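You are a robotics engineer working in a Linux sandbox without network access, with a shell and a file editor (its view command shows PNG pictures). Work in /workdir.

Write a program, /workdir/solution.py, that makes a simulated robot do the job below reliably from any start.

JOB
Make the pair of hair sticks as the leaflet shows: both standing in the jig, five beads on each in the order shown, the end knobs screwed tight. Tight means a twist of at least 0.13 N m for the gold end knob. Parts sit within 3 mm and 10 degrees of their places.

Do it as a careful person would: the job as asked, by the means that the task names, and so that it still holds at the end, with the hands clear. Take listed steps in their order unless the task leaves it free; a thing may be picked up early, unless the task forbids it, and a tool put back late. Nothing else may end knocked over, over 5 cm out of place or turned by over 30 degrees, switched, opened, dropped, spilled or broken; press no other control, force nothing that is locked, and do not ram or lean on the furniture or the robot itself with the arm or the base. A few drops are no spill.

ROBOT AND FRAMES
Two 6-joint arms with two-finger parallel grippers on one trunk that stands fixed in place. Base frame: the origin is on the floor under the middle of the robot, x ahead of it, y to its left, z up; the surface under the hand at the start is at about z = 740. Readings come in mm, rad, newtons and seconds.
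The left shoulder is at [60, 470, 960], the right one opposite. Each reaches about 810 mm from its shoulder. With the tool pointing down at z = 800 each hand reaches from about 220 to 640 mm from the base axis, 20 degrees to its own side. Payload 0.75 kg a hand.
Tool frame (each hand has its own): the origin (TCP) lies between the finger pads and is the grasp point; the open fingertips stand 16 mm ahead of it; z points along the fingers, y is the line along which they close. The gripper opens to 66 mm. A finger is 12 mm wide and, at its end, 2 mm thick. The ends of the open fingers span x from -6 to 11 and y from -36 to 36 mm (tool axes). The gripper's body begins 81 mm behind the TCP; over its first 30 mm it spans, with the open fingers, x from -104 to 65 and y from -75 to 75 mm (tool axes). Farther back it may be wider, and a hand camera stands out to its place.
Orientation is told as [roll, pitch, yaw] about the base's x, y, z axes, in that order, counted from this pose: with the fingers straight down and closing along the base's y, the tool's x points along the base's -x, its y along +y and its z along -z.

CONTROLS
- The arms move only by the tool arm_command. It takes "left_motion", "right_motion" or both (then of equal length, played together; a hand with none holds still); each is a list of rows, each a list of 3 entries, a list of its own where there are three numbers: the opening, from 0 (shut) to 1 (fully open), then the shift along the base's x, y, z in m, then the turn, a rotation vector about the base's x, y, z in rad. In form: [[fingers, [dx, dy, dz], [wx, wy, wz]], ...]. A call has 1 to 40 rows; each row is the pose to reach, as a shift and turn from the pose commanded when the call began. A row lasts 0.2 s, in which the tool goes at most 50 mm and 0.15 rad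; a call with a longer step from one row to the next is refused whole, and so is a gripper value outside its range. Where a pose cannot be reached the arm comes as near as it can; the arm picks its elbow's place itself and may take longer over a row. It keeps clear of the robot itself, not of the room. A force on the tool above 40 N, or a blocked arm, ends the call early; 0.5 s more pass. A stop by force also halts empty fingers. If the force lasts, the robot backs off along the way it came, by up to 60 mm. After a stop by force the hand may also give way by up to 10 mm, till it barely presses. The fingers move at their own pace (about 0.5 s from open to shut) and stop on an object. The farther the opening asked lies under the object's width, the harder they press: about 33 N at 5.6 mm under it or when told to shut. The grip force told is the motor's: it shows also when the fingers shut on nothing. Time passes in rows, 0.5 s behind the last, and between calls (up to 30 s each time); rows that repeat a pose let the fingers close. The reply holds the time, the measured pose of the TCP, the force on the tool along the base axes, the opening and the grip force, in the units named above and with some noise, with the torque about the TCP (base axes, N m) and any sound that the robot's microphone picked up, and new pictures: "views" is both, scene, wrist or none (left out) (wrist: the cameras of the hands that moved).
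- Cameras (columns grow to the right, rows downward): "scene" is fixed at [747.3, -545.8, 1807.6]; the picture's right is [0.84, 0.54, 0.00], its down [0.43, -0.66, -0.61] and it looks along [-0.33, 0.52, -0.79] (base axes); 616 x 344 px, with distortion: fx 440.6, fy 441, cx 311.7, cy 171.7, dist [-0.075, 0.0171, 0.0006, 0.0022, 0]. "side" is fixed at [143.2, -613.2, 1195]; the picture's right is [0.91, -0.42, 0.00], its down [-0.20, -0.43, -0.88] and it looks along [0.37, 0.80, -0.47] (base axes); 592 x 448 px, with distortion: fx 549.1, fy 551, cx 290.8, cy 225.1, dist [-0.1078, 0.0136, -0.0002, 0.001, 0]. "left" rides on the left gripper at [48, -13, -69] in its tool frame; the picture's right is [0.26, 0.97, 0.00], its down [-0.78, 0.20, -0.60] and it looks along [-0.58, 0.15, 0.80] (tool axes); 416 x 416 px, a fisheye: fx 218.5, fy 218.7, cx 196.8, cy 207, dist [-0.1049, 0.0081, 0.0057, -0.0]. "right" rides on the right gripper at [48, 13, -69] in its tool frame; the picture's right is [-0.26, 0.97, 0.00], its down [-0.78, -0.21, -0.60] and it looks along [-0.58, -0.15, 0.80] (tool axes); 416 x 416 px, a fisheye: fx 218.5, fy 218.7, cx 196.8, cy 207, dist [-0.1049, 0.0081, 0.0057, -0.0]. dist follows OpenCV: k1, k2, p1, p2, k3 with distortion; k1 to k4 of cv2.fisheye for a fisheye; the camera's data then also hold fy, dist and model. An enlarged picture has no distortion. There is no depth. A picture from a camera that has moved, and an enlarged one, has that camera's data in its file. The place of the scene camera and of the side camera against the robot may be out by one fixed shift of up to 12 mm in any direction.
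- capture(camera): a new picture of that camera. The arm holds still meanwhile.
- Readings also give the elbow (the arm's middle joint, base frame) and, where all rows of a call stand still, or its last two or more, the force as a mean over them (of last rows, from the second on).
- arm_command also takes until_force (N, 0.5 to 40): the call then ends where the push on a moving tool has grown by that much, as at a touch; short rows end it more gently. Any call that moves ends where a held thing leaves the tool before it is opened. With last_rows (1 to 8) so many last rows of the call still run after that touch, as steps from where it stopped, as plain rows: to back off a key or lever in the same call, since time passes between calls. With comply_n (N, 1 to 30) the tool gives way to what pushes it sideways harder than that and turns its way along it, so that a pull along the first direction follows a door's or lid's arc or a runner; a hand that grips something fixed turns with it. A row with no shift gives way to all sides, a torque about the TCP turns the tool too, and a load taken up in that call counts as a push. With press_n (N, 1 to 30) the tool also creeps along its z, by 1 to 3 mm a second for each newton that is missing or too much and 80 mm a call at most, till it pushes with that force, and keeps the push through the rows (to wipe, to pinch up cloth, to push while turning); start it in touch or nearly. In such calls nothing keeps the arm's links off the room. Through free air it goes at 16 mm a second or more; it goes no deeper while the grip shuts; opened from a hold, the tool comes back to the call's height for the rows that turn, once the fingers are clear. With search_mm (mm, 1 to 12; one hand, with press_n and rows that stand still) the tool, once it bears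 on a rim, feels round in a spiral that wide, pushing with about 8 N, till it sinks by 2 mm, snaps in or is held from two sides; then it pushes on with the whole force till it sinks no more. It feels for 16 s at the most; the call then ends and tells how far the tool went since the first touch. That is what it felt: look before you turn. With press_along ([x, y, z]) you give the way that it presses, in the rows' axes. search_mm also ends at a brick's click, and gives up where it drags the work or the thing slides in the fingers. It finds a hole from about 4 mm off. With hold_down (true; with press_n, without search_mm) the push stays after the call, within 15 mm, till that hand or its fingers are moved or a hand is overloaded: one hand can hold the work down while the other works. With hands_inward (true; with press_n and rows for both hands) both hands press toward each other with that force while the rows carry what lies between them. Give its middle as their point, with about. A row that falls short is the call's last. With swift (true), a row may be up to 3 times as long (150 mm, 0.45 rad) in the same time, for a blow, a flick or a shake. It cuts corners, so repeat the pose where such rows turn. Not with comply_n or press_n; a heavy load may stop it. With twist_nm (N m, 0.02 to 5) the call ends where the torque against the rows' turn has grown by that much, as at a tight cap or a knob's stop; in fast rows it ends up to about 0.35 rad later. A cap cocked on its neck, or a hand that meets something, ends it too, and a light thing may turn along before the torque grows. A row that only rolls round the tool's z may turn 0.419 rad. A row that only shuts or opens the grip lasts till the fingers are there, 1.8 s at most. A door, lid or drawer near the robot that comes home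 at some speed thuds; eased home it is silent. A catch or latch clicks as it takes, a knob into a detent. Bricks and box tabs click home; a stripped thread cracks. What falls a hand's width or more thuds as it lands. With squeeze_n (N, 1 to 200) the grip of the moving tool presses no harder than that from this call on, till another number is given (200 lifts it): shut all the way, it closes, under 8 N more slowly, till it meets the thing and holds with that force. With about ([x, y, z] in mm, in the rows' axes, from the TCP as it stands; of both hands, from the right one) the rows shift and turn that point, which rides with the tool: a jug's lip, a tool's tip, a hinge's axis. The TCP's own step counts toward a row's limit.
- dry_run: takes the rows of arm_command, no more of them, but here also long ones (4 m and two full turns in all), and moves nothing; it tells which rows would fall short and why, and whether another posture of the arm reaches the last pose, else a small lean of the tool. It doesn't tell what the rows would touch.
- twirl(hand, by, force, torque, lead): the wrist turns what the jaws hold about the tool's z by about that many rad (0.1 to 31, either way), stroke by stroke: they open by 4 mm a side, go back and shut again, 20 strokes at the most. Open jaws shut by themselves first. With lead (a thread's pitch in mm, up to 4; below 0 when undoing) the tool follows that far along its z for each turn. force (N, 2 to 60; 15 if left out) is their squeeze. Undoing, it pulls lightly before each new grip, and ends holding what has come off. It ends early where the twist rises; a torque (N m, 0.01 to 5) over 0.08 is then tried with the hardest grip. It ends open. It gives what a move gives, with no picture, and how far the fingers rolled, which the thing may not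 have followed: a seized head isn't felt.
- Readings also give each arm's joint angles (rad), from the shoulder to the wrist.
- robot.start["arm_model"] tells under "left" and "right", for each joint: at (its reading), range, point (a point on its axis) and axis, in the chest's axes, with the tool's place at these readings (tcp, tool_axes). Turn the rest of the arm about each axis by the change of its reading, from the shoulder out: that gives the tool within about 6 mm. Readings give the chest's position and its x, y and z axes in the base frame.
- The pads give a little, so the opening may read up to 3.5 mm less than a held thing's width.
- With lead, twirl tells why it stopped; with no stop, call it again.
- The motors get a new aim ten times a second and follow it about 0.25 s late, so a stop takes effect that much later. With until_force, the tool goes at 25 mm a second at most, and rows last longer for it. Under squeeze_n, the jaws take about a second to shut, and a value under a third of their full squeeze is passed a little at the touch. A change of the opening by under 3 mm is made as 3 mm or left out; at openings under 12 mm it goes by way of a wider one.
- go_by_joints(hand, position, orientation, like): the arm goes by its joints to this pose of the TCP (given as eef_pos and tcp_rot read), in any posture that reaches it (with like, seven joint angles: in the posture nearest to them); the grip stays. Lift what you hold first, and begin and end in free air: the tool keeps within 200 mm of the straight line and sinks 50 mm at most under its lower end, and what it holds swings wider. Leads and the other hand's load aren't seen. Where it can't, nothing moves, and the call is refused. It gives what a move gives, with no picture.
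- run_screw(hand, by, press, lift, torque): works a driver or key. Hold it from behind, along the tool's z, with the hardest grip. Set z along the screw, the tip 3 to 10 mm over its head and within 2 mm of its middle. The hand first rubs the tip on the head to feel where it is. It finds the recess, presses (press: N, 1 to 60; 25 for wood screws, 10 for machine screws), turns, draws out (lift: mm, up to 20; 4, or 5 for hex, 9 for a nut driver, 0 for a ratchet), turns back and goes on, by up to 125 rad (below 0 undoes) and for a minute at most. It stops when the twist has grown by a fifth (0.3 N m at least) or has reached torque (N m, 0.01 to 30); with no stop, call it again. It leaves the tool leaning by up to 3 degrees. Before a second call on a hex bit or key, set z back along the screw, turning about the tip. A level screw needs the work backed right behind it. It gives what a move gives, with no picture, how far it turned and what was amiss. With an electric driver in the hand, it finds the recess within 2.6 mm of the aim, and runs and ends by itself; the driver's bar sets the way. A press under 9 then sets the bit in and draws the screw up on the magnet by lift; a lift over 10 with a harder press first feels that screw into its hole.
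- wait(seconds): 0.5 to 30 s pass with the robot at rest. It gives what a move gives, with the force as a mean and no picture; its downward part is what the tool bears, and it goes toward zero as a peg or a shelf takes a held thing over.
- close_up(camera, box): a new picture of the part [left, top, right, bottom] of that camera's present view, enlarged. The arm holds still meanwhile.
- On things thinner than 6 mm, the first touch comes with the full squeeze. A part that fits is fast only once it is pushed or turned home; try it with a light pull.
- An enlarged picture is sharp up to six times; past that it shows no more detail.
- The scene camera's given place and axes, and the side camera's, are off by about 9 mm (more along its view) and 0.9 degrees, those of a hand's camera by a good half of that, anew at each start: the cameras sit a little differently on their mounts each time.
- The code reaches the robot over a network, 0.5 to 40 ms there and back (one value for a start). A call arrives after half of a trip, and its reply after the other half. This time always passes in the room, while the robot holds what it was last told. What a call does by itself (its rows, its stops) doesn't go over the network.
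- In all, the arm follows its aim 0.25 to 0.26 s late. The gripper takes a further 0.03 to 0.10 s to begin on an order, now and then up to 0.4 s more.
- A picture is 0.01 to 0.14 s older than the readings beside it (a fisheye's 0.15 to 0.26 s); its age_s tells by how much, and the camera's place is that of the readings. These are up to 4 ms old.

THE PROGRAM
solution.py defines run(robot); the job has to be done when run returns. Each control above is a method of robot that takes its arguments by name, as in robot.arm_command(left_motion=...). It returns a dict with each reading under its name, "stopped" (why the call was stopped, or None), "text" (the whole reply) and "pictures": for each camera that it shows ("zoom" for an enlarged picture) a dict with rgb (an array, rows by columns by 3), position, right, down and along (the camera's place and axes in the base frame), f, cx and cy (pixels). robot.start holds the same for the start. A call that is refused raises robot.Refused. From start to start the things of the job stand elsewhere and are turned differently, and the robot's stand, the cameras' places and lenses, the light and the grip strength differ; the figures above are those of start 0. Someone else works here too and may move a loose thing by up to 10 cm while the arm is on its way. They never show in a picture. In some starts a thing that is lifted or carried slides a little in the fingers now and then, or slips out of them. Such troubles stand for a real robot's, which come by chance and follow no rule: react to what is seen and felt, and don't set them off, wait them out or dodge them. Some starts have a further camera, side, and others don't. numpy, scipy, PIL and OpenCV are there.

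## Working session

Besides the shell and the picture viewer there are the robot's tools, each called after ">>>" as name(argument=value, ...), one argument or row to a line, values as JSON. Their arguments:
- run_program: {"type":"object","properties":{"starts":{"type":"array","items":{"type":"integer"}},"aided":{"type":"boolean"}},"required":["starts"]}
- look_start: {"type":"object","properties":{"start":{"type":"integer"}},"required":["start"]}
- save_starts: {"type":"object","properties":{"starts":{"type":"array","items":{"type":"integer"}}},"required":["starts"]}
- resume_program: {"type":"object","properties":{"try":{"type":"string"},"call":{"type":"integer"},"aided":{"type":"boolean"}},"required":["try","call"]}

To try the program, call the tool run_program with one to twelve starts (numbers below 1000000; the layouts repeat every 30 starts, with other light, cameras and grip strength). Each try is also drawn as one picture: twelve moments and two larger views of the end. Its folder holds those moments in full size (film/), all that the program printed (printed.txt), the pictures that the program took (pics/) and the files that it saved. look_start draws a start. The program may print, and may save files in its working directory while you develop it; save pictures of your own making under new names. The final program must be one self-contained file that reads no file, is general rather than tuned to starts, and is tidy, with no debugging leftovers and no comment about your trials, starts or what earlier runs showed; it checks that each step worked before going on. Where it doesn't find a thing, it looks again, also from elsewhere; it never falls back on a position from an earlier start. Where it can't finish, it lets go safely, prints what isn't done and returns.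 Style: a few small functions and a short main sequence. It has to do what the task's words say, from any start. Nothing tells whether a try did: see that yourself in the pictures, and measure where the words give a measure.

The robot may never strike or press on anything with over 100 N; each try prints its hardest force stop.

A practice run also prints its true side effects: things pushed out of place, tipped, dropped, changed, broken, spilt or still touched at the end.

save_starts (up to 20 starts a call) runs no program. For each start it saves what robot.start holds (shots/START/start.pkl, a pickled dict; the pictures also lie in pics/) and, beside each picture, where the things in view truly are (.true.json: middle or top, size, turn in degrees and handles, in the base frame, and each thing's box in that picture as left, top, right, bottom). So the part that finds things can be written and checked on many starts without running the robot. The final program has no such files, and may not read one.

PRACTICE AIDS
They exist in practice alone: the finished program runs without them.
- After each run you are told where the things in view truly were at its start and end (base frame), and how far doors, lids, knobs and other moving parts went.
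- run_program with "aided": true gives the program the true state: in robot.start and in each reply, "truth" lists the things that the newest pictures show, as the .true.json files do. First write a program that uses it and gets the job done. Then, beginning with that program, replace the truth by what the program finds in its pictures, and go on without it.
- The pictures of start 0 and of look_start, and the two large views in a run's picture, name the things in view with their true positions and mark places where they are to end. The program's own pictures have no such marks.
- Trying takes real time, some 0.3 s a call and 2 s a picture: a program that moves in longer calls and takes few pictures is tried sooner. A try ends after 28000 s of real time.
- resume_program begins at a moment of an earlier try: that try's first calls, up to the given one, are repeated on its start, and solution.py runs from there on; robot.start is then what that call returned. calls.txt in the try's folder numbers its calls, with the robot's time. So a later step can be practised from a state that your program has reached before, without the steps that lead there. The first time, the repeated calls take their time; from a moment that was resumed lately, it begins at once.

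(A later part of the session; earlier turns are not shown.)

>>> run_program(
  starts=[240,242,244,246,247,250,253,255,258,259,262,264],
)

```text
start 240: the program ran to its end; ended at 3134 s after 1385 calls; force stops 0; side effects: none; picture: runs/075_start240/film.png
truly, at the start (base frame, mm): brown hair stick middle [388.0, 302.0, 764.0], turned 0.0 degrees; gold spacer bead middle [402.0, -141.0, 748.0], turned -116.0 degrees; pink barrel bead middle [398.0, -37.0, 751.0], turned -116.0 degrees; white pearl bead middle [426.0, -205.0, 752.0], turned -116.0 degrees; teal faceted bead middle [422.0, -100.0, 751.0], turned -116.0 degrees; purple drum bead middle [337.0, -160.0, 749.0], turned -116.0 degrees; brown hair stick middle [436.0, 302.0, 764.0], turned 0.0 degrees; gold spacer bead middle [488.0, -81.0, 748.0], turned -116.0 degrees; pink barrel bead middle [382.0, -182.0, 751.0], turned -116.0 degrees; white pearl bead middle [378.0, -78.0, 752.0], turned -116.0 degrees; teal faceted bead middle [357.0, -119.0, 751.0], turned -116.0 degrees; purple drum bead middle [467.0, -122.0, 749.0], turned -116.0 degrees; gold end knob middle [539.0, 323.0, 757.0], turned -91.0 degrees; gold end knob middle [537.0, 277.0, 757.0], turned -90.0 degrees; orange barrel bead middle [443.0, -59.0, 751.0], turned -116.0 degrees; bead tray middle [412.0, -121.0, 744.0], turned -116.0 degrees
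truly, at the end (base frame, mm): brown hair stick middle [472.0, 120.0, 841.0], turned 89.0 degrees; gold spacer bead middle [472.0, 40.0, 871.0], turned -160.0 degrees; pink barrel bead middle [472.0, 40.0, 883.0], turned -160.0 degrees; white pearl bead middle [472.0, 40.0, 898.0], turned -141.0 degrees; teal faceted bead middle [473.0, 119.0, 913.0], turned -66.0 degrees; purple drum bead middle [472.0, 40.0, 925.0], turned -162.0 degrees; brown hair stick middle [472.0, 40.0, 841.0], turned 86.0 degrees; gold spacer bead middle [472.0, 119.0, 871.0], turned -148.0 degrees; pink barrel bead middle [473.0, 119.0, 883.0], turned -91.0 degrees; white pearl bead middle [473.0, 119.0, 898.0], turned -146.0 degrees; teal faceted bead middle [471.0, 40.0, 913.0], turned -163.0 degrees; purple drum bead middle [473.0, 119.0, 925.0], turned -131.0 degrees; gold end knob middle [472.0, 40.0, 941.0], turned 133.0 degrees; gold end knob middle [474.0, 119.0, 941.0], turned -75.0 degrees; green faceted bead middle [447.0, -163.0, 751.0], turned -116.0 degrees; bead tray middle [412.0, -121.0, 744.0], turned -116.0 degrees
Trying again: it does not go in.

start 242: the program ran to its end; ended at 2594 s after 1115 calls; force stops 0; side effects: none; picture: runs/075_start242/film.png
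truly, at the start (base frame, mm): brown hair stick middle [338.0, 302.0, 764.0], turned 0.0 degrees; gold spacer bead middle [391.0, -170.0, 748.0], turned -82.0 degrees; pink barrel bead middle [328.0, -86.0, 751.0], turned -82.0 degrees; white pearl bead middle [447.0, -208.0, 752.0], turned -82.0 degrees; teal faceted bead middle [384.0, -124.0, 751.0], turned -82.0 degrees; purple drum bead middle [348.0, -222.0, 749.0], turned -82.0 degrees; brown hair stick middle [386.0, 302.0, 764.0], turned 0.0 degrees; gold spacer bead middle [427.0, -72.0, 748.0], turned -82.0 degrees; pink barrel bead middle [397.0, -215.0, 751.0], turned -82.0 degrees; white pearl bead middle [335.0, -131.0, 752.0], turned -82.0 degrees; teal faceted bead middle [341.0, -177.0, 751.0], turned -82.0 degrees; purple drum bead middle [433.0, -117.0, 749.0], turned -82.0 degrees; gold end knob middle [493.0, 345.0, 757.0], turned 69.0 degrees; gold end knob middle [495.0, 277.0, 757.0], turned -92.0 degrees; orange barrel bead middle [377.0, -79.0, 751.0], turned -82.0 degrees; bead tray middle [387.0, -147.0, 744.0], turned -82.0 degrees
truly, at the end (base frame, mm): brown hair stick middle [422.0, 40.0, 841.0], turned 86.0 degrees; gold spacer bead middle [422.0, 41.0, 871.0], turned -111.0 degrees; pink barrel bead middle [422.0, 41.0, 883.0], turned -111.0 degrees; white pearl bead middle [422.0, 41.0, 898.0], turned -113.0 degrees; teal faceted bead middle [422.0, 119.0, 913.0], turned -108.0 degrees; purple drum bead middle [423.0, 40.0, 925.0], turned -123.0 degrees; brown hair stick middle [422.0, 120.0, 841.0], turned 86.0 degrees; gold spacer bead middle [421.0, 120.0, 871.0], turned -143.0 degrees; pink barrel bead middle [422.0, 119.0, 883.0], turned -78.0 degrees; white pearl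 bead middle [422.0, 119.0, 898.0], turned -104.0 degrees; teal faceted bead middle [422.0, 41.0, 913.0], turned -121.0 degrees; purple drum bead middle [422.0, 119.0, 925.0], turned -122.0 degrees; gold end knob middle [422.0, 119.0, 941.0], turned 37.0 degrees; gold end knob middle [422.0, 40.0, 941.0], turned -52.0 degrees; bead tray middle [387.0, -147.0, 744.0], turned -82.0 degrees; green faceted bead middle [440.0, -162.0, 751.0], turned -82.0 degrees
Trying again: the gold spacer is not where it was thought to be.
The end knob is seated, but the fingers slipped on it before they felt the full twist.

start 244: the program ran to its end; ended at 2662 s after 1130 calls; force stops 0; side effects: none; picture: runs/075_start244/film.png
truly, at the start (base frame, mm): brown hair stick middle [388.0, 352.0, 764.0], turned 0.0 degrees; gold spacer bead middle [400.0, -145.0, 748.0], turned -75.0 degrees; pink barrel bead middle [327.0, -69.0, 751.0], turned -75.0 degrees; white pearl bead middle [460.0, -176.0, 752.0], turned -75.0 degrees; teal faceted bead middle [387.0, -100.0, 751.0], turned -75.0 degrees; purple drum bead middle [364.0, -202.0, 749.0], turned -75.0 degrees; brown hair stick middle [436.0, 352.0, 764.0], turned 0.0 degrees; gold spacer bead middle [424.0, -43.0, 748.0], turned -75.0 degrees; pink barrel bead middle [412.0, -189.0, 751.0], turned -75.0 degrees; white pearl bead middle [339.0, -113.0, 752.0], turned -75.0 degrees; teal faceted bead middle [351.0, -158.0, 751.0], turned -75.0 degrees; purple drum bead middle [436.0, -87.0, 749.0], turned -75.0 degrees; gold end knob middle [542.0, 374.0, 757.0], turned -90.0 degrees; gold end knob middle [542.0, 326.0, 757.0], turned -90.0 degrees; orange barrel bead middle [375.0, -56.0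, 751.0], turned -75.0 degrees; bead tray middle [394.0, -122.0, 744.0], turned -75.0 degrees
truly, at the end (base frame, mm): brown hair stick middle [472.0, 170.0, 841.0], turned 86.0 degrees; gold spacer bead middle [472.0, 91.0, 871.0], turned 15.0 degrees; pink barrel bead middle [472.0, 169.0, 883.0], turned -73.0 degrees; white pearl bead middle [472.0, 169.0, 898.0], turned -77.0 degrees; teal faceted bead middle [473.0, 169.0, 913.0], turned -79.0 degrees; purple drum bead middle [472.0, 91.0, 925.0], turned -98.0 degrees; brown hair stick middle [472.0, 90.0, 841.0], turned 86.0 degrees; gold spacer bead middle [471.0, 169.0, 871.0], turned -61.0 degrees; pink barrel bead middle [472.0, 90.0, 883.0], turned -79.0 degrees; white pearl bead middle [472.0, 91.0, 898.0], turned -115.0 degrees; teal faceted bead middle [472.0, 91.0, 913.0], turned -137.0 degrees; purple drum bead middle [472.0, 169.0, 925.0], turned -82.0 degrees; gold end knob middle [472.0, 90.0, 941.0], turned 132.0 degrees; gold end knob middle [472.0, 169.0, 941.0], turned -26.0 degrees; bandana middle [490.0, -440.0, 744.0], its own corners [[292.0, -536.0, 740.0], [545.0, -456.0, 744.0], [695.0, -390.0, 741.0], [385.0, -521.0, 741.0]], 60% lying open; bead tray middle [395.0, -125.0, 744.0], turned -75.0 degrees
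The end knob is seated, but the fingers slipped on it before they felt the full twist.

start 246: the program ran to its end; ended at 2411 s after 1038 calls; force stops 0; side effects: none; picture: runs/075_start246/film.png
truly, at the start (base frame, mm): brown hair stick middle [338.0, 402.0, 764.0], turned 0.0 degrees; gold spacer bead middle [399.0, -112.0, 748.0], turned -109.0 degrees; pink barrel bead middle [382.0, -9.0, 751.0], turned -109.0 degrees; white pearl bead middle [431.0, -172.0, 752.0], turned -109.0 degrees; teal faceted bead middle [414.0, -68.0, 751.0], turned -109.0 degrees; purple drum bead middle [336.0, -139.0, 749.0], turned -109.0 degrees; brown hair stick middle [386.0, 402.0, 764.0], turned 0.0 degrees; gold spacer bead middle [476.0, -41.0, 748.0], turned -109.0 degrees; pink barrel bead middle [384.0, -155.0, 751.0], turned -109.0 degrees; white pearl bead middle [367.0, -52.0, 752.0], turned -109.0 degrees; teal faceted bead middle [351.0, -95.0, 751.0], turned -109.0 degrees; purple drum bead middle [461.0, -85.0, 749.0], turned -109.0 degrees; gold end knob middle [492.0, 424.0, 757.0], turned -90.0 degrees; gold end knob middle [485.0, 382.0, 757.0], turned -85.0 degrees; orange barrel bead middle [429.0, -25.0, 751.0], turned -109.0 degrees; bead tray middle [406.0, -90.0, 744.0], turned -109.0 degrees
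truly, at the end (base frame, mm): brown hair stick middle [422.0, 220.0, 841.0], turned 86.0 degrees; gold spacer bead middle [421.0, 140.0, 871.0], turned -136.0 degrees; pink barrel bead middle [421.0, 140.0, 883.0], turned -123.0 degrees; white pearl bead middle [421.0, 140.0, 898.0], turned -97.0 degrees; teal faceted bead middle [422.0, 221.0, 913.0], turned -102.0 degrees; purple drum bead middle [422.0, 220.0, 925.0], turned -126.0 degrees; brown hair stick middle [422.0, 140.0, 841.0], turned 86.0 degrees; gold spacer bead middle [422.0, 221.0, 871.0], turned -125.0 degrees; pink barrel bead middle [422.0, 221.0, 883.0], turned -72.0 degrees; white pearl bead middle [422.0, 221.0, 898.0], turned -129.0 degrees; teal faceted bead middle [421.0, 140.0, 913.0], turned -121.0 degrees; purple drum bead middle [421.0, 140.0, 925.0], turned -137.0 degrees; gold end knob middle [422.0, 220.0, 941.0], turned 151.0 degrees; gold end knob middle [422.0, 140.0, 941.0], turned -47.0 degrees; bandana middle [440.0, -390.0, 744.0], its own corners [[242.0, -486.0, 740.0], [495.0, -406.0, 744.0], [645.0, -340.0, 741.0], [336.0, -471.0, 741.0]], 60% lying open; green faceted bead middle [449.0, -125.0, 751.0], turned -109.0 degrees

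start 247: the program ran to its end; ended at 2673 s after 1145 calls; force stops 0; side effects: none; picture: runs/075_start247/film.png
truly, at the start (base frame, mm): brown hair stick middle [338.0, 302.0, 764.0], turned 0.0 degrees; gold spacer bead middle [340.0, -210.0, 748.0], turned -110.0 degrees; pink barrel bead middle [325.0, -106.0, 751.0], turned -110.0 degrees; white pearl bead middle [372.0, -270.0, 752.0], turned -110.0 degrees; teal faceted bead middle [356.0, -167.0, 751.0], turned -110.0 degrees; purple drum bead middle [278.0, -236.0, 749.0], turned -110.0 degrees; brown hair stick middle [386.0, 302.0, 764.0], turned 0.0 degrees; gold spacer bead middle [419.0, -140.0, 748.0], turned -110.0 degrees; pink barrel bead middle [325.0, -253.0, 751.0], turned -110.0 degrees; white pearl bead middle [309.0, -150.0, 752.0], turned -110.0 degrees; teal faceted bead middle [293.0, -193.0, 751.0], turned -110.0 degrees; purple drum bead middle [403.0, -184.0, 749.0], turned -110.0 degrees; gold end knob middle [497.0, 332.0, 757.0], turned -87.0 degrees; gold end knob middle [494.0, 298.0, 757.0], turned -103.0 degrees; orange barrel bead middle [372.0, -123.0, 751.0], turned -110.0 degrees; bead tray middle [348.0, -188.0, 744.0], turned -110.0 degrees
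truly, at the end (base frame, mm): brown hair stick middle [422.0, 120.0, 841.0], turned 89.0 degrees; gold spacer bead middle [421.0, 39.0, 871.0], turned 48.0 degrees; pink barrel bead middle [421.0, 120.0, 883.0], turned -124.0 degrees; white pearl bead middle [422.0, 40.0, 898.0], turned -121.0 degrees; teal faceted bead middle [422.0, 39.0, 913.0], turned -117.0 degrees; purple drum bead middle [422.0, 40.0, 925.0], turned -151.0 degrees; brown hair stick middle [422.0, 40.0, 841.0], turned 86.0 degrees; gold spacer bead middle [421.0, 120.0, 871.0], turned 108.0 degrees; pink barrel bead middle [422.0, 40.0, 883.0], turned -75.0 degrees; white pearl bead middle [421.0, 120.0, 898.0], turned -116.0 degrees; teal faceted bead middle [421.0, 120.0, 913.0], turned -127.0 degrees; purple drum bead middle [421.0, 120.0, 925.0], turned -101.0 degrees; gold end knob middle [421.0, 120.0, 941.0], turned 125.0 degrees; gold end knob middle [422.0, 39.0, 941.0], turned 137.0 degrees; green faceted bead middle [392.0, -228.0, 751.0], turned -111.0 degrees; bead tray middle [354.0, -189.0, 744.0], turned -111.0 degrees
The end knob is seated, but the fingers slipped on it before they felt the full twist.

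start 250: the program ran to its end; ended at 2819 s after 1256 calls; force stops 0; side effects: none; picture: runs/075_start250/film.png
truly, at the start (base frame, mm): brown hair stick middle [338.0, 302.0, 764.0], turned 0.0 degrees; gold spacer bead middle [370.0, -228.0, 748.0], turned -110.0 degrees; pink barrel bead middle [355.0, -125.0, 751.0], turned -110.0 degrees; white pearl bead middle [401.0, -289.0, 752.0], turned -110.0 degrees; teal faceted bead middle [386.0, -185.0, 751.0], turned -110.0 degrees; purple drum bead middle [307.0, -254.0, 749.0], turned -110.0 degrees; brown hair stick middle [386.0, 302.0, 764.0], turned 0.0 degrees; gold spacer bead middle [449.0, -159.0, 748.0], turned -110.0 degrees; pink barrel bead middle [354.0, -272.0, 751.0], turned -110.0 degrees; white pearl bead middle [339.0, -168.0, 752.0], turned -110.0 degrees; teal faceted bead middle [323.0, -211.0, 751.0], turned -110.0 degrees; purple drum bead middle [433.0, -202.0, 749.0], turned -110.0 degrees; gold end knob middle [488.0, 331.0, 757.0], turned -91.0 degrees; gold end knob middle [497.0, 277.0, 757.0], turned -90.0 degrees; orange barrel bead middle [402.0, -142.0, 751.0], turned -110.0 degrees; bead tray middle [378.0, -207.0, 744.0], turned -110.0 degrees
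truly, at the end (base frame, mm): brown hair stick middle [422.0, 120.0, 841.0], turned 89.0 degrees; gold spacer bead middle [422.0, 39.0, 871.0], turned -161.0 degrees; pink barrel bead middle [422.0, 121.0, 883.0], turned -138.0 degrees; white pearl bead middle [422.0, 39.0, 898.0], turned -109.0 degrees; teal faceted bead middle [422.0, 121.0, 913.0], turned -141.0 degrees; purple drum bead middle [422.0, 39.0, 925.0], turned 173.0 degrees; brown hair stick middle [422.0, 40.0, 841.0], turned 86.0 degrees; gold spacer bead middle [422.0, 121.0, 871.0], turned -145.0 degrees; pink barrel bead middle [422.0, 39.0, 883.0], turned -71.0 degrees; white pearl bead middle [422.0, 121.0, 898.0], turned -139.0 degrees; teal faceted bead middle [422.0, 39.0, 913.0], turned -161.0 degrees; purple drum bead middle [422.0, 121.0, 925.0], turned -170.0 degrees; gold end knob middle [422.0, 120.0, 941.0], turned 127.0 degrees; gold end knob middle [422.0, 39.0, 941.0], turned -69.0 degrees; green faceted bead middle [417.0, -246.0, 751.0], turned -110.0 degrees; bead tray middle [378.0, -207.0, 744.0], turned -110.0 degrees

start 253: the program ran to its end; ended at 2669 s after 1174 calls; force stops 0; side effects: none; picture: runs/075_start253/film.png
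truly, at the start (base frame, mm): brown hair stick middle [338.0, 302.0, 764.0], turned 0.0 degrees; gold spacer bead middle [398.0, -214.0, 748.0], turned -81.0 degrees; pink barrel bead middle [334.0, -132.0, 751.0], turned -81.0 degrees; white pearl bead middle [455.0, -252.0, 752.0], turned -81.0 degrees; teal faceted bead middle [391.0, -169.0, 751.0], turned -81.0 degrees; purple drum bead middle [357.0, -268.0, 749.0], turned -81.0 degrees; brown hair stick middle [386.0, 302.0, 764.0], turned 0.0 degrees; gold spacer bead middle [433.0, -116.0, 748.0], turned -81.0 degrees; pink barrel bead middle [406.0, -260.0, 751.0], turned -81.0 degrees; white pearl bead middle [342.0, -177.0, 752.0], turned -81.0 degrees; teal faceted bead middle [349.0, -223.0, 751.0], turned -81.0 degrees; purple drum bead middle [440.0, -161.0, 749.0], turned -81.0 degrees; gold end knob middle [448.0, 373.0, 748.0], turned 140.0 degrees; gold end knob middle [493.0, 274.0, 757.0], turned -93.0 degrees; orange barrel bead middle [384.0, -124.0, 751.0], turned -81.0 degrees; bead tray middle [395.0, -192.0, 744.0], turned -81.0 degrees
truly, at the end (base frame, mm): brown hair stick middle [422.0, 40.0, 841.0], turned 86.0 degrees; gold spacer bead middle [422.0, 40.0, 871.0], turned -142.0 degrees; pink barrel bead middle [422.0, 120.0, 883.0], turned -100.0 degrees; white pearl bead middle [422.0, 40.0, 898.0], turned -111.0 degrees; teal faceted bead middle [422.0, 40.0, 913.0], turned -111.0 degrees; purple drum bead middle [421.0, 39.0, 925.0], turned -118.0 degrees; brown hair stick middle [422.0, 120.0, 841.0], turned 86.0 degrees; gold spacer bead middle [422.0, 120.0, 871.0], turned -136.0 degrees; pink barrel bead middle [422.0, 40.0, 883.0], turned -90.0 degrees; white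 pearl bead middle [422.0, 120.0, 898.0], turned -110.0 degrees; teal faceted bead middle [422.0, 120.0, 913.0], turned -123.0 degrees; purple drum bead middle [422.0, 120.0, 925.0], turned -122.0 degrees; gold end knob middle [422.0, 39.0, 941.0], turned 19.0 degrees; gold end knob middle [422.0, 120.0, 941.0], turned -47.0 degrees; bead tray middle [395.0, -192.0, 744.0], turned -81.0 degrees; green faceted bead middle [448.0, -206.0, 751.0], turned -81.0 degrees

start 255: the program ran to its end; ended at 1264 s after 528 calls; force stops 0; side effects: none; picture: runs/075_start255/film.png
truly, at the start (base frame, mm): brown hair stick middle [438.0, 302.0, 764.0], turned 0.0 degrees; gold spacer bead middle [458.0, -163.0, 748.0], turned -83.0 degrees; pink barrel bead middle [397.0, -78.0, 751.0], turned -83.0 degrees; white pearl bead middle [514.0, -202.0, 752.0], turned -83.0 degrees; teal faceted bead middle [452.0, -117.0, 751.0], turned -83.0 degrees; purple drum bead middle [415.0, -215.0, 749.0], turned -83.0 degrees; brown hair stick middle [486.0, 302.0, 764.0], turned 0.0 degrees; gold spacer bead middle [496.0, -65.0, 748.0], turned -83.0 degrees; pink barrel bead middle [464.0, -209.0, 751.0], turned -83.0 degrees; white pearl bead middle [403.0, -124.0, 752.0], turned -83.0 degrees; teal faceted bead middle [409.0, -169.0, 751.0], turned -83.0 degrees; purple drum bead middle [502.0, -111.0, 749.0], turned -83.0 degrees; gold end knob middle [591.0, 318.0, 757.0], turned -85.0 degrees; gold end knob middle [592.0, 276.0, 757.0], turned -90.0 degrees; orange barrel bead middle [447.0, -72.0, 751.0], turned -83.0 degrees; bead tray middle [455.0, -140.0, 744.0], turned -83.0 degrees
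truly, at the end (base frame, mm): brown hair stick middle [522.0, 120.0, 841.0], turned 90.0 degrees; gold spacer bead middle [521.0, 40.0, 871.0], turned -121.0 degrees; pink barrel bead middle [522.0, 40.0, 883.0], turned -67.0 degrees; white pearl bead middle [547.0, -23.0, 750.0], turned -4.0 degrees; teal faceted bead middle [452.0, -117.0, 751.0], turned -83.0 degrees; purple drum bead middle [415.0, -214.0, 749.0], turned -83.0 degrees; brown hair stick middle [522.0, 40.0, 841.0], turned 90.0 degrees; gold spacer bead middle [522.0, 120.0, 871.0], turned -108.0 degrees; pink barrel bead middle [522.0, 120.0, 883.0], turned -41.0 degrees; white pearl bead middle [522.0, 41.0, 898.0], turned -66.0 degrees; teal faceted bead middle [409.0, -169.0, 751.0], turned -83.0 degrees; purple drum bead middle [502.0, -111.0, 749.0], turned -83.0 degrees; gold end knob middle [591.0, 318.0, 757.0], turned -85.0 degrees; gold end knob middle [592.0, 276.0, 757.0], turned -90.0 degrees; bead tray middle [456.0, -140.0, 744.0], turned -83.0 degrees; green faceted bead middle [508.0, -156.0, 751.0], turned -83.0 degrees
Trying again: there is no room to move the white bead.
Trying again: there is no room to move the white bead.
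Trying again: there is no room to move the white bead.
Trying again: there is no room to move the white bead.
Trying again: there is no room to move the white bead.
Trying again: the white bead does not lie as it did.
Trying again: there is no room to move the white bead.
Trying again: there is no room to move the white bead.
Not done: threading the left white bead.
Not done: threading the right teal bead.
Not done: threading the left teal bead.
Not done: threading the right purple bead.
Not done: threading the left purple bead.
Not done: screwing on the right end knob.
Not done: screwing on the left end knob.

start 258: the program ran to its end; ended at 2665 s after 1147 calls; force stops 0; side effects: none; picture: runs/075_start258/film.png
truly, at the start (base frame, mm): brown hair stick middle [388.0, 352.0, 764.0], turned 0.0 degrees; gold spacer bead middle [439.0, -181.0, 748.0], turned -94.0 degrees; pink barrel bead middle [394.0, -86.0, 751.0], turned -94.0 degrees; white pearl bead middle [486.0, -230.0, 752.0], turned -94.0 degrees; teal faceted bead middle [441.0, -135.0, 751.0], turned -94.0 degrees; purple drum bead middle [386.0, -224.0, 749.0], turned -94.0 degrees; brown hair stick middle [436.0, 352.0, 764.0], turned 0.0 degrees; gold spacer bead middle [494.0, -92.0, 748.0], turned -94.0 degrees; pink barrel bead middle [436.0, -227.0, 751.0], turned -94.0 degrees; white pearl bead middle [391.0, -132.0, 752.0], turned -94.0 degrees; teal faceted bead middle [389.0, -178.0, 751.0], turned -94.0 degrees; purple drum bead middle [491.0, -138.0, 749.0], turned -94.0 degrees; gold end knob middle [539.0, 379.0, 757.0], turned -100.0 degrees; gold end knob middle [541.0, 318.0, 757.0], turned -90.0 degrees; orange barrel bead middle [444.0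, -89.0, 751.0], turned -94.0 degrees; bead tray middle [440.0, -158.0, 744.0], turned -94.0 degrees
truly, at the end (base frame, mm): brown hair stick middle [472.0, 170.0, 841.0], turned 89.0 degrees; gold spacer bead middle [472.0, 89.0, 871.0], turned -145.0 degrees; pink barrel bead middle [472.0, 89.0, 883.0], turned -109.0 degrees; white pearl bead middle [472.0, 89.0, 898.0], turned -108.0 degrees; teal faceted bead middle [472.0, 171.0, 913.0], turned -114.0 degrees; purple drum bead middle [472.0, 170.0, 925.0], turned -109.0 degrees; brown hair stick middle [472.0, 90.0, 841.0], turned 86.0 degrees; gold spacer bead middle [472.0, 171.0, 871.0], turned -151.0 degrees; pink barrel bead middle [472.0, 171.0, 883.0], turned 173.0 degrees; white pearl bead middle [472.0, 171.0, 898.0], turned -127.0 degrees; teal faceted bead middle [472.0, 89.0, 913.0], turned -122.0 degrees; purple drum bead middle [472.0, 89.0, 925.0], turned -123.0 degrees; gold end knob middle [472.0, 89.0, 941.0], turned 103.0 degrees; gold end knob middle [472.0, 170.0, 941.0], turned -75.0 degrees; bandana middle [490.0, -440.0, 744.0], its own corners [[292.0, -536.0, 740.0], [545.0, -456.0, 744.0], [695.0, -390.0, 741.0], [386.0, -521.0, 741.0]], 60% lying open; bead tray middle [441.0, -159.0, 744.0], turned -93.0 degrees

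start 259: the program ran to its end; ended at 2310 s after 1000 calls; force stops 0; side effects: none; picture: runs/075_start259/film.png
truly, at the start (base frame, mm): brown hair stick middle [288.0, 402.0, 764.0], turned 0.0 degrees; gold spacer bead middle [328.0, -119.0, 748.0], turned -83.0 degrees; pink barrel bead middle [267.0, -34.0, 751.0], turned -83.0 degrees; white pearl bead middle [383.0, -158.0, 752.0], turned -83.0 degrees; teal faceted bead middle [322.0, -73.0, 751.0], turned -83.0 degrees; purple drum bead middle [284.0, -171.0, 749.0], turned -83.0 degrees; brown hair stick middle [336.0, 402.0, 764.0], turned 0.0 degrees; gold spacer bead middle [366.0, -21.0, 748.0], turned -83.0 degrees; pink barrel bead middle [334.0, -165.0, 751.0], turned -83.0 degrees; white pearl bead middle [273.0, -79.0, 752.0], turned -83.0 degrees; teal faceted bead middle [278.0, -125.0, 751.0], turned -83.0 degrees; purple drum bead middle [372.0, -67.0, 749.0], turned -83.0 degrees; gold end knob middle [446.0, 437.0, 757.0], turned -14.0 degrees; gold end knob middle [439.0, 378.0, 757.0], turned -99.0 degrees; orange barrel bead middle [317.0, -28.0, 751.0], turned -83.0 degrees; bead tray middle [325.0, -96.0, 744.0], turned -83.0 degrees
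truly, at the end (base frame, mm): brown hair stick middle [372.0, 220.0, 841.0], turned 86.0 degrees; gold spacer bead middle [373.0, 141.0, 871.0], turned -42.0 degrees; pink barrel bead middle [372.0, 220.0, 883.0], turned -22.0 degrees; white pearl bead middle [372.0, 141.0, 898.0], turned 5.0 degrees; teal faceted bead middle [372.0, 220.0, 913.0], turned -118.0 degrees; purple drum bead middle [372.0, 141.0, 925.0], turned -72.0 degrees; brown hair stick middle [372.0, 140.0, 841.0], turned 86.0 degrees; gold spacer bead middle [372.0, 220.0, 871.0], turned -94.0 degrees; pink barrel bead middle [373.0, 141.0, 883.0], turned -6.0 degrees; white pearl bead middle [372.0, 220.0, 898.0], turned -28.0 degrees; teal faceted bead middle [372.0, 141.0, 913.0], turned -44.0 degrees; purple drum bead middle [372.0, 219.0, 925.0], turned -111.0 degrees; gold end knob middle [372.0, 141.0, 941.0], turned -60.0 degrees; gold end knob middle [372.0, 220.0, 941.0], turned -77.0 degrees; bandana middle [390.0, -390.0, 744.0], its own corners [[192.0, -486.0, 740.0], [445.0, -406.0, 744.0], [595.0, -340.0, 741.0], [285.0, -471.0, 741.0]], 60% lying open; green faceted bead middle [378.0, -113.0, 751.0], turned -83.0 degrees

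start 262: the program ran to its end; ended at 2779 s after 1228 calls; force stops 0; side effects: none; picture: runs/075_start262/film.png
truly, at the start (base frame, mm): brown hair stick middle [388.0, 302.0, 764.0], turned 0.0 degrees; gold spacer bead middle [415.0, -175.0, 748.0], turned -109.0 degrees; pink barrel bead middle [397.0, -71.0, 751.0], turned -109.0 degrees; white pearl bead middle [447.0, -234.0, 752.0], turned -109.0 degrees; teal faceted bead middle [430.0, -131.0, 751.0], turned -109.0 degrees; purple drum bead middle [352.0, -202.0, 749.0], turned -109.0 degrees; brown hair stick middle [436.0, 302.0, 764.0], turned 0.0 degrees; gold spacer bead middle [492.0, -104.0, 748.0], turned -109.0 degrees; pink barrel bead middle [400.0, -218.0, 751.0], turned -109.0 degrees; white pearl bead middle [382.0, -115.0, 752.0], turned -109.0 degrees; teal faceted bead middle [367.0, -158.0, 751.0], turned -109.0 degrees; purple drum bead middle [477.0, -148.0, 749.0], turned -109.0 degrees; gold end knob middle [542.0, 333.0, 757.0], turned -94.0 degrees; gold end knob middle [539.0, 277.0, 757.0], turned -93.0 degrees; orange barrel bead middle [445.0, -88.0, 751.0], turned -109.0 degrees; bead tray middle [422.0, -153.0, 744.0], turned -109.0 degrees
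truly, at the end (base frame, mm): brown hair stick middle [472.0, 120.0, 841.0], turned 86.0 degrees; gold spacer bead middle [472.0, 39.0, 871.0], turned -164.0 degrees; pink barrel bead middle [472.0, 120.0, 883.0], turned -147.0 degrees; white pearl bead middle [472.0, 120.0, 898.0], turned -126.0 degrees; teal faceted bead middle [472.0, 39.0, 913.0], turned -139.0 degrees; purple drum bead middle [472.0, 120.0, 925.0], turned -165.0 degrees; brown hair stick middle [472.0, 40.0, 841.0], turned 86.0 degrees; gold spacer bead middle [472.0, 120.0, 871.0], turned -157.0 degrees; pink barrel bead middle [472.0, 39.0, 883.0], turned -113.0 degrees; white pearl bead middle [472.0, 39.0, 898.0], turned -145.0 degrees; teal faceted bead middle [472.0, 120.0, 913.0], turned -131.0 degrees; purple drum bead middle [472.0, 40.0, 925.0], turned -139.0 degrees; gold end knob middle [472.0, 120.0, 941.0], turned 134.0 degrees; gold end knob middle [472.0, 40.0, 941.0], turned -64.0 degrees; green faceted bead middle [462.0, -191.0, 751.0], turned -109.0 degrees; bead tray middle [422.0, -153.0, 744.0], turned -109.0 degrees
Trying again: there is no room to move the end knob.

start 264: the program ran to its end; ended at 2708 s after 1164 calls; force stops 0; side effects: none; picture: runs/075_start264/film.png
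truly, at the start (base frame, mm): brown hair stick middle [288.0, 352.0, 764.0], turned 0.0 degrees; gold spacer bead middle [325.0, -155.0, 748.0], turned -71.0 degrees; pink barrel bead middle [249.0, -84.0, 751.0], turned -71.0 degrees; white pearl bead middle [387.0, -183.0, 752.0], turned -71.0 degrees; teal faceted bead middle [311.0, -111.0, 751.0], turned -71.0 degrees; purple drum bead middle [293.0, -214.0, 749.0], turned -71.0 degrees; brown hair stick middle [336.0, 352.0, 764.0], turned 0.0 degrees; gold spacer bead middle [344.0, -52.0, 748.0], turned -71.0 degrees; pink barrel bead middle [340.0, -199.0, 751.0], turned -71.0 degrees; white pearl bead middle [263.0, -127.0, 752.0], turned -71.0 degrees; teal faceted bead middle [278.0, -171.0, 751.0], turned -71.0 degrees; purple drum bead middle [358.0, -95.0, 749.0], turned -71.0 degrees; gold end knob middle [442.0, 374.0, 757.0], turned -90.0 degrees; gold end knob middle [441.0, 322.0, 757.0], turned -90.0 degrees; orange barrel bead middle [296.0, -68.0, 751.0], turned -71.0 degrees; bead tray middle [318.0, -133.0, 744.0], turned -71.0 degrees
truly, at the end (base frame, mm): brown hair stick middle [372.0, 170.0, 841.0], turned 89.0 degrees; gold spacer bead middle [372.0, 91.0, 871.0], turned -107.0 degrees; pink barrel bead middle [372.0, 91.0, 883.0], turned -35.0 degrees; white pearl bead middle [373.0, 170.0, 898.0], turned -40.0 degrees; teal faceted bead middle [373.0, 170.0, 913.0], turned -98.0 degrees; purple drum bead middle [372.0, 90.0, 925.0], turned 110.0 degrees; brown hair stick middle [372.0, 90.0, 841.0], turned 86.0 degrees; gold spacer bead middle [372.0, 170.0, 871.0], turned -63.0 degrees; pink barrel bead middle [373.0, 170.0, 883.0], turned -132.0 degrees; white pearl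 bead middle [372.0, 91.0, 898.0], turned -61.0 degrees; teal faceted bead middle [372.0, 91.0, 913.0], turned -95.0 degrees; purple drum bead middle [373.0, 170.0, 925.0], turned -117.0 degrees; gold end knob middle [372.0, 90.0, 941.0], turned 126.0 degrees; gold end knob middle [372.0, 170.0, 941.0], turned -45.0 degrees; bandana middle [390.0, -440.0, 744.0], its own corners [[192.0, -536.0, 740.0], [445.0, -456.0, 744.0], [595.0, -390.0, 741.0], [285.0, -521.0, 741.0]], 60% lying open; green faceted bead middle [373.0, -141.0, 751.0], turned -71.0 degrees
Trying again: the gold spacer has shifted in the left hand.
```

```bash
cd /workdir; ls runs/075_start255; ls runs/075_start255/pics | wc -l; ls runs/075_start255/pics | tail -5; head -c 600 runs/075_start255/calls.txt; echo; awk '{print $1,$2,$3,$4,$5,$6}' runs/075_start255/calls.txt | cut -c1-80 | sed -n '400,470p' | paste - - | column -t | cut -c1-200
```

```text
calls.txt
film
film.png
pics
printed.txt
solution.py
388
579_zoom.png
580_zoom.json
580_zoom.png
583_zoom.json
583_zoom.png
1 5.6 s arm_command
2 8.3 s arm_command
3 8.3 s capture
4 11.2 s arm_command
5 11.3 s capture
6 14.2 s arm_command
7 14.2 s capture
8 17.3 s arm_command
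9 17.4 s capture
10 21.3 s arm_command
11 21.3 s capture
12 24.0 s arm_command
13 24.0 s capture
14 26.8 s arm_command
15 26.8 s capture
16 30.1 s arm_command
17 30.1 s capture
18 33.3 s arm_command
19 33.3 s capture
20 36.6 s arm_command
21 36.6 s capture
22 39.5 s arm_command
23 39.5 s capture
24 42.1 s arm_command
25 42.1 s capture
26 45.4 s arm_command
27 45.4 s capture
28 48.2 s arm_command
29 48.2 s capture
30 62.3 s arm_command
31 64.0 bash: column: command not found
```

View /workdir/runs/075_start255/film.png

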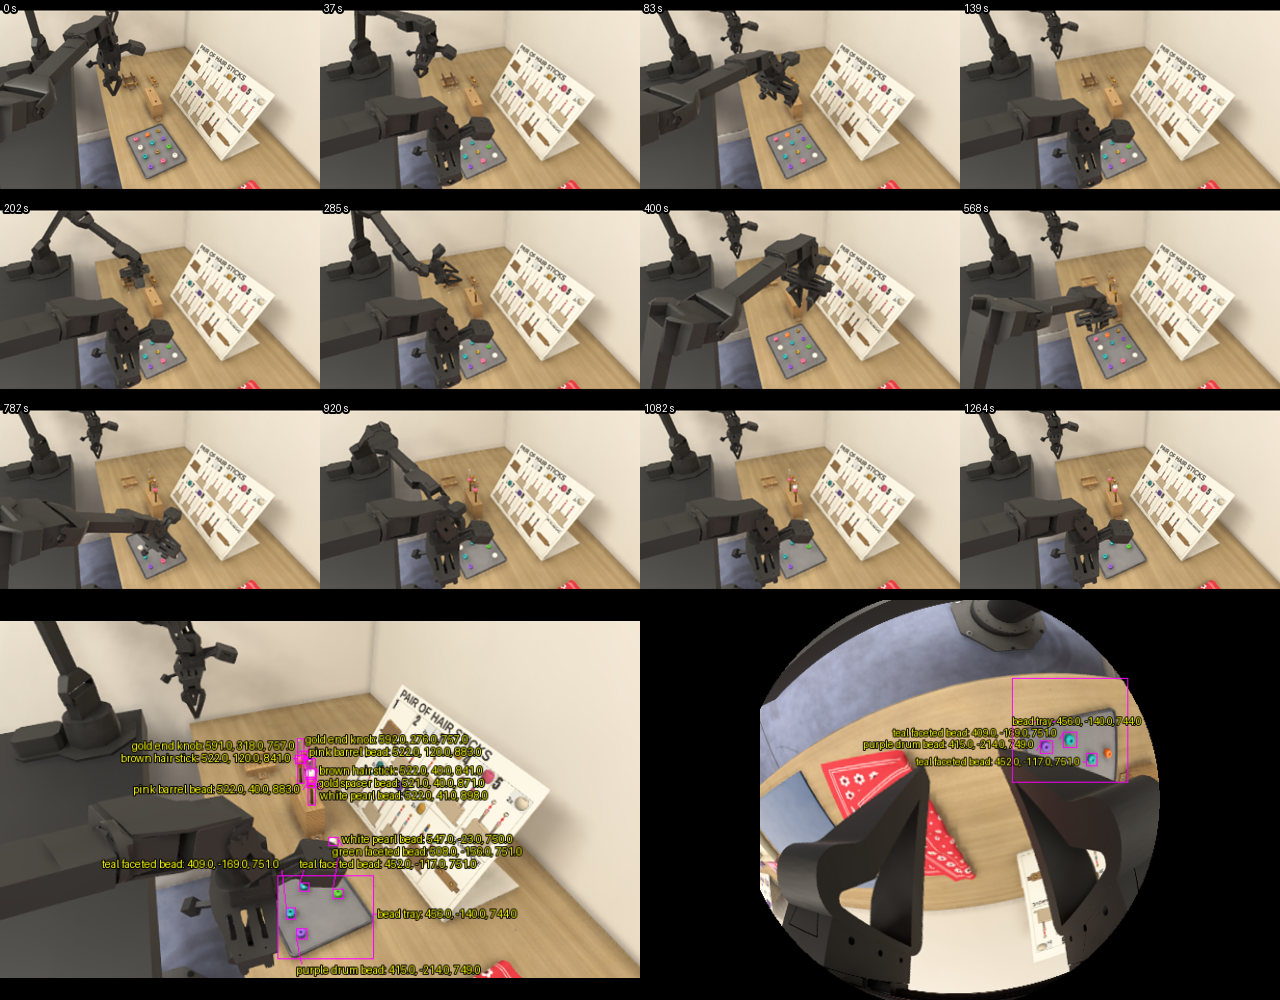

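```bash
cd /workdir; sed -n '385,528p' runs/075_start255/calls.txt | awk '{printf "%s:%s:%s ", $1,$2,substr($4,1,5)}' | fold -w 200; echo; ls runs/075_start255/pics | grep png | tail -90 | tr '\n' ' '
```

```text
385:872.1:arm_c 386:872.1:close 387:872.6:close 388:874.4:arm_c 389:876.8:arm_c 390:879.3:arm_c 391:882.4:arm_c 392:883.5:arm_c 393:886.8:arm_c 394:886.8:close 395:890.2:arm_c 396:890.2:captu 397:896.
5:arm_c 398:902.3:arm_c 399:902.3:captu 400:902.6:close 401:902.7:close 402:904.1:arm_c 403:908.7:arm_c 404:908.7:close 405:913.0:arm_c 406:914.4:arm_c 407:920.1:arm_c 408:920.1:close 409:922.6:arm_c 
410:922.6:close 411:924.5:arm_c 412:927.0:arm_c 413:928.7:arm_c 414:930.8:arm_c 415:932.5:arm_c 416:934.6:arm_c 417:936.4:arm_c 418:938.9:arm_c 419:940.6:arm_c 420:943.1:arm_c 421:944.4:arm_c 422:946.
9:arm_c 423:947.0:close 424:953.4:arm_c 425:953.4:close 426:956.5:arm_c 427:956.5:close 428:959.1:arm_c 429:959.1:close 430:959.7:close 431:961.6:arm_c 432:963.9:arm_c 433:965.6:arm_c 434:967.9:arm_c 
435:970.4:arm_c 436:973.6:arm_c 437:974.9:arm_c 438:978.2:arm_c 439:978.2:close 440:983.0:arm_c 441:983.0:captu 442:989.2:arm_c 443:995.2:arm_c 444:995.2:captu 445:995.5:close 446:998.1:arm_c 447:1002
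.4:arm_c 448:1002.4:close 449:1010.8:arm_c 450:1016.9:arm_c 451:1016.9:captu 452:1023.2:arm_c 453:1028.9:arm_c 454:1029.0:captu 455:1029.2:close 456:1031.2:close 457:1032.7:arm_c 458:1038.7:arm_c 459:
1038.7:close 460:1047.6:arm_c 461:1053.5:arm_c 462:1053.5:captu 463:1059.6:arm_c 464:1065.8:arm_c 465:1065.8:captu 466:1066.1:close 467:1068.1:close 468:1069.6:arm_c 469:1073.6:arm_c 470:1073.6:close 
471:1082.2:arm_c 472:1088.6:arm_c 473:1088.6:captu 474:1095.1:arm_c 475:1101.0:arm_c 476:1101.0:captu 477:1101.4:close 478:1103.7:close 479:1105.3:arm_c 480:1110.6:arm_c 481:1110.7:close 482:1118.0:ar
m_c 483:1123.7:arm_c 484:1123.8:captu 485:1129.6:arm_c 486:1135.6:arm_c 487:1135.6:captu 488:1135.9:close 489:1138.2:arm_c 490:1142.0:arm_c 491:1142.0:close 492:1151.0:arm_c 493:1157.3:arm_c 494:1157.
3:captu 495:1163.8:arm_c 496:1170.2:arm_c 497:1170.2:captu 498:1170.6:close 499:1173.0:close 500:1174.6:arm_c 501:1179.8:arm_c 502:1179.8:close 503:1185.3:arm_c 504:1185.3:close 505:1193.2:arm_c 506:1
199.2:arm_c 507:1199.2:captu 508:1205.5:arm_c 509:1211.4:arm_c 510:1211.4:captu 511:1211.8:close 512:1214.1:close 513:1215.5:close 514:1217.0:arm_c 515:1221.3:arm_c 516:1221.3:close 517:1228.9:arm_c 5
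18:1235.0:arm_c 519:1235.0:captu 520:1241.3:arm_c 521:1247.1:arm_c 522:1247.1:captu 523:1247.5:close 524:1249.8:close 525:1251.4:arm_c 526:1256.0:arm_c 527:1256.0:close 528:1264.2:arm_c 
312_zoom.png 315_zoom.png 320_zoom.png 322_zoom.png 324_zoom.png 326_zoom.png 327_zoom.png 335_zoom.png 337_left.png 340_right.png 341_zoom.png 342_zoom.png 345_zoom.png 349_zoom.png 352_zoom.png 359_zoom.png 361_zoom.png 363_zoom.png 365_zoom.png 366_zoom.png 382_zoom.png 384_left.png 387_right.png 388_zoom.png 392_zoom.png 394_zoom.png 396_zoom.png 401_zoom.png 409_zoom.png 414_zoom.png 416_zoom.png 429_zoom.png 431_zoom.png 433_zoom.png 436_zoom.png 437_zoom.png 444_zoom.png 446_left.png 449_right.png 450_zoom.png 451_zoom.png 454_zoom.png 459_zoom.png 461_zoom.png 474_zoom.png 476_zoom.png 478_zoom.png 480_zoom.png 481_zoom.png 491_zoom.png 493_left.png 496_right.png 497_zoom.png 500_zoom.png 503_left.png 507_right.png 508_zoom.png 509_zoom.png 512_zoom.png 515_left.png 518_right.png 519_zoom.png 520_zoom.png 523_zoom.png 527_left.png 530_right.png 531_zoom.png 532_zoom.png 535_zoom.png 538_left.png 541_right.png 542_zoom.png 546_zoom.png 549_left.png 552_right.png 553_zoom.png 554_zoom.png 557_zoom.png 559_zoom.png 562_left.png 566_right.png 567_zoom.png 568_zoom.png 569_zoom.png 572_zoom.png 575_left.png 578_right.png 579_zoom.png 580_zoom.png 583_zoom.png 
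```

```bash
cd /workdir; ls; wc -l solution.py; cmp solution.py runs/075_start240/solution.py && echo same; ls dev; ls runs | tail -15
```

```text
dev
pics
runs
shots
solution.py
start0
tmp
1627 solution.py
same
calib_data.py
core.py
core_068.py.bak
core_c8.py.bak
dbg.py
dims.py
e1.py
e10.py
e11.py
e12.py
e13.py
e14.py
e15.py
e16.py
e17.py
e18.py
e19.py
e2.py
e20.py
e21.py
e22.py
e23.py
e24.py
e25.py
e26.py
e27.py
e28.py
e29.py
e3.py
e30.py
e31.py
e32.py
e33.py
e34.py
e35.py
e36.py
e37.py
e38.py
e39.py
e4.py
e40.py
e41.py
e42.py
e43.py
e44.py
e45.py
e5.py
e6.py
e7.py
e8.py
e9.py
final.py
job.py
job_064.py
job_068.py
job_c8.py.bak
job_old.py
job_v2.py
job_v3.py
job_v4.py
lib0.py
mk.sh
starts.py
vision.py
vision_v3.py
w.py
wf.py
ws.py
073_start237
073_start239
074_start170
075_start240
075_start242
075_start244
075_start246
075_start247
075_start250
075_start253
075_start255
075_start258
075_start259
075_start262
075_start264
```

```bash
cd /workdir; wc dev/*.py | tail -1; wc solution.py dev/core.py dev/job.py dev/vision.py
```

```text
  7348  40326 356092 total
  1627   9833  78229 solution.py
   478   2876  24448 dev/core.py
   983   5876  45839 dev/job.py
   196   1260   9896 dev/vision.py
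  3284  19845 158412 total
```

```bash
cd /workdir; cat runs/075_start255/printed.txt; ls runs/075_start255; ls runs/075_start255/pics | wc -l
```

```text
Trying again: there is no room to move the white bead.
Trying again: there is no room to move the white bead.
Trying again: there is no room to move the white bead.
Trying again: there is no room to move the white bead.
Trying again: there is no room to move the white bead.
Trying again: the white bead does not lie as it did.
Trying again: there is no room to move the white bead.
Trying again: there is no room to move the white bead.
Not done: threading the left white bead.
Not done: threading the right teal bead.
Not done: threading the left teal bead.
Not done: threading the right purple bead.
Not done: threading the left purple bead.
Not done: screwing on the right end knob.
Not done: screwing on the left end knob.
calls.txt
film
film.png
pics
printed.txt
solution.py
388
```

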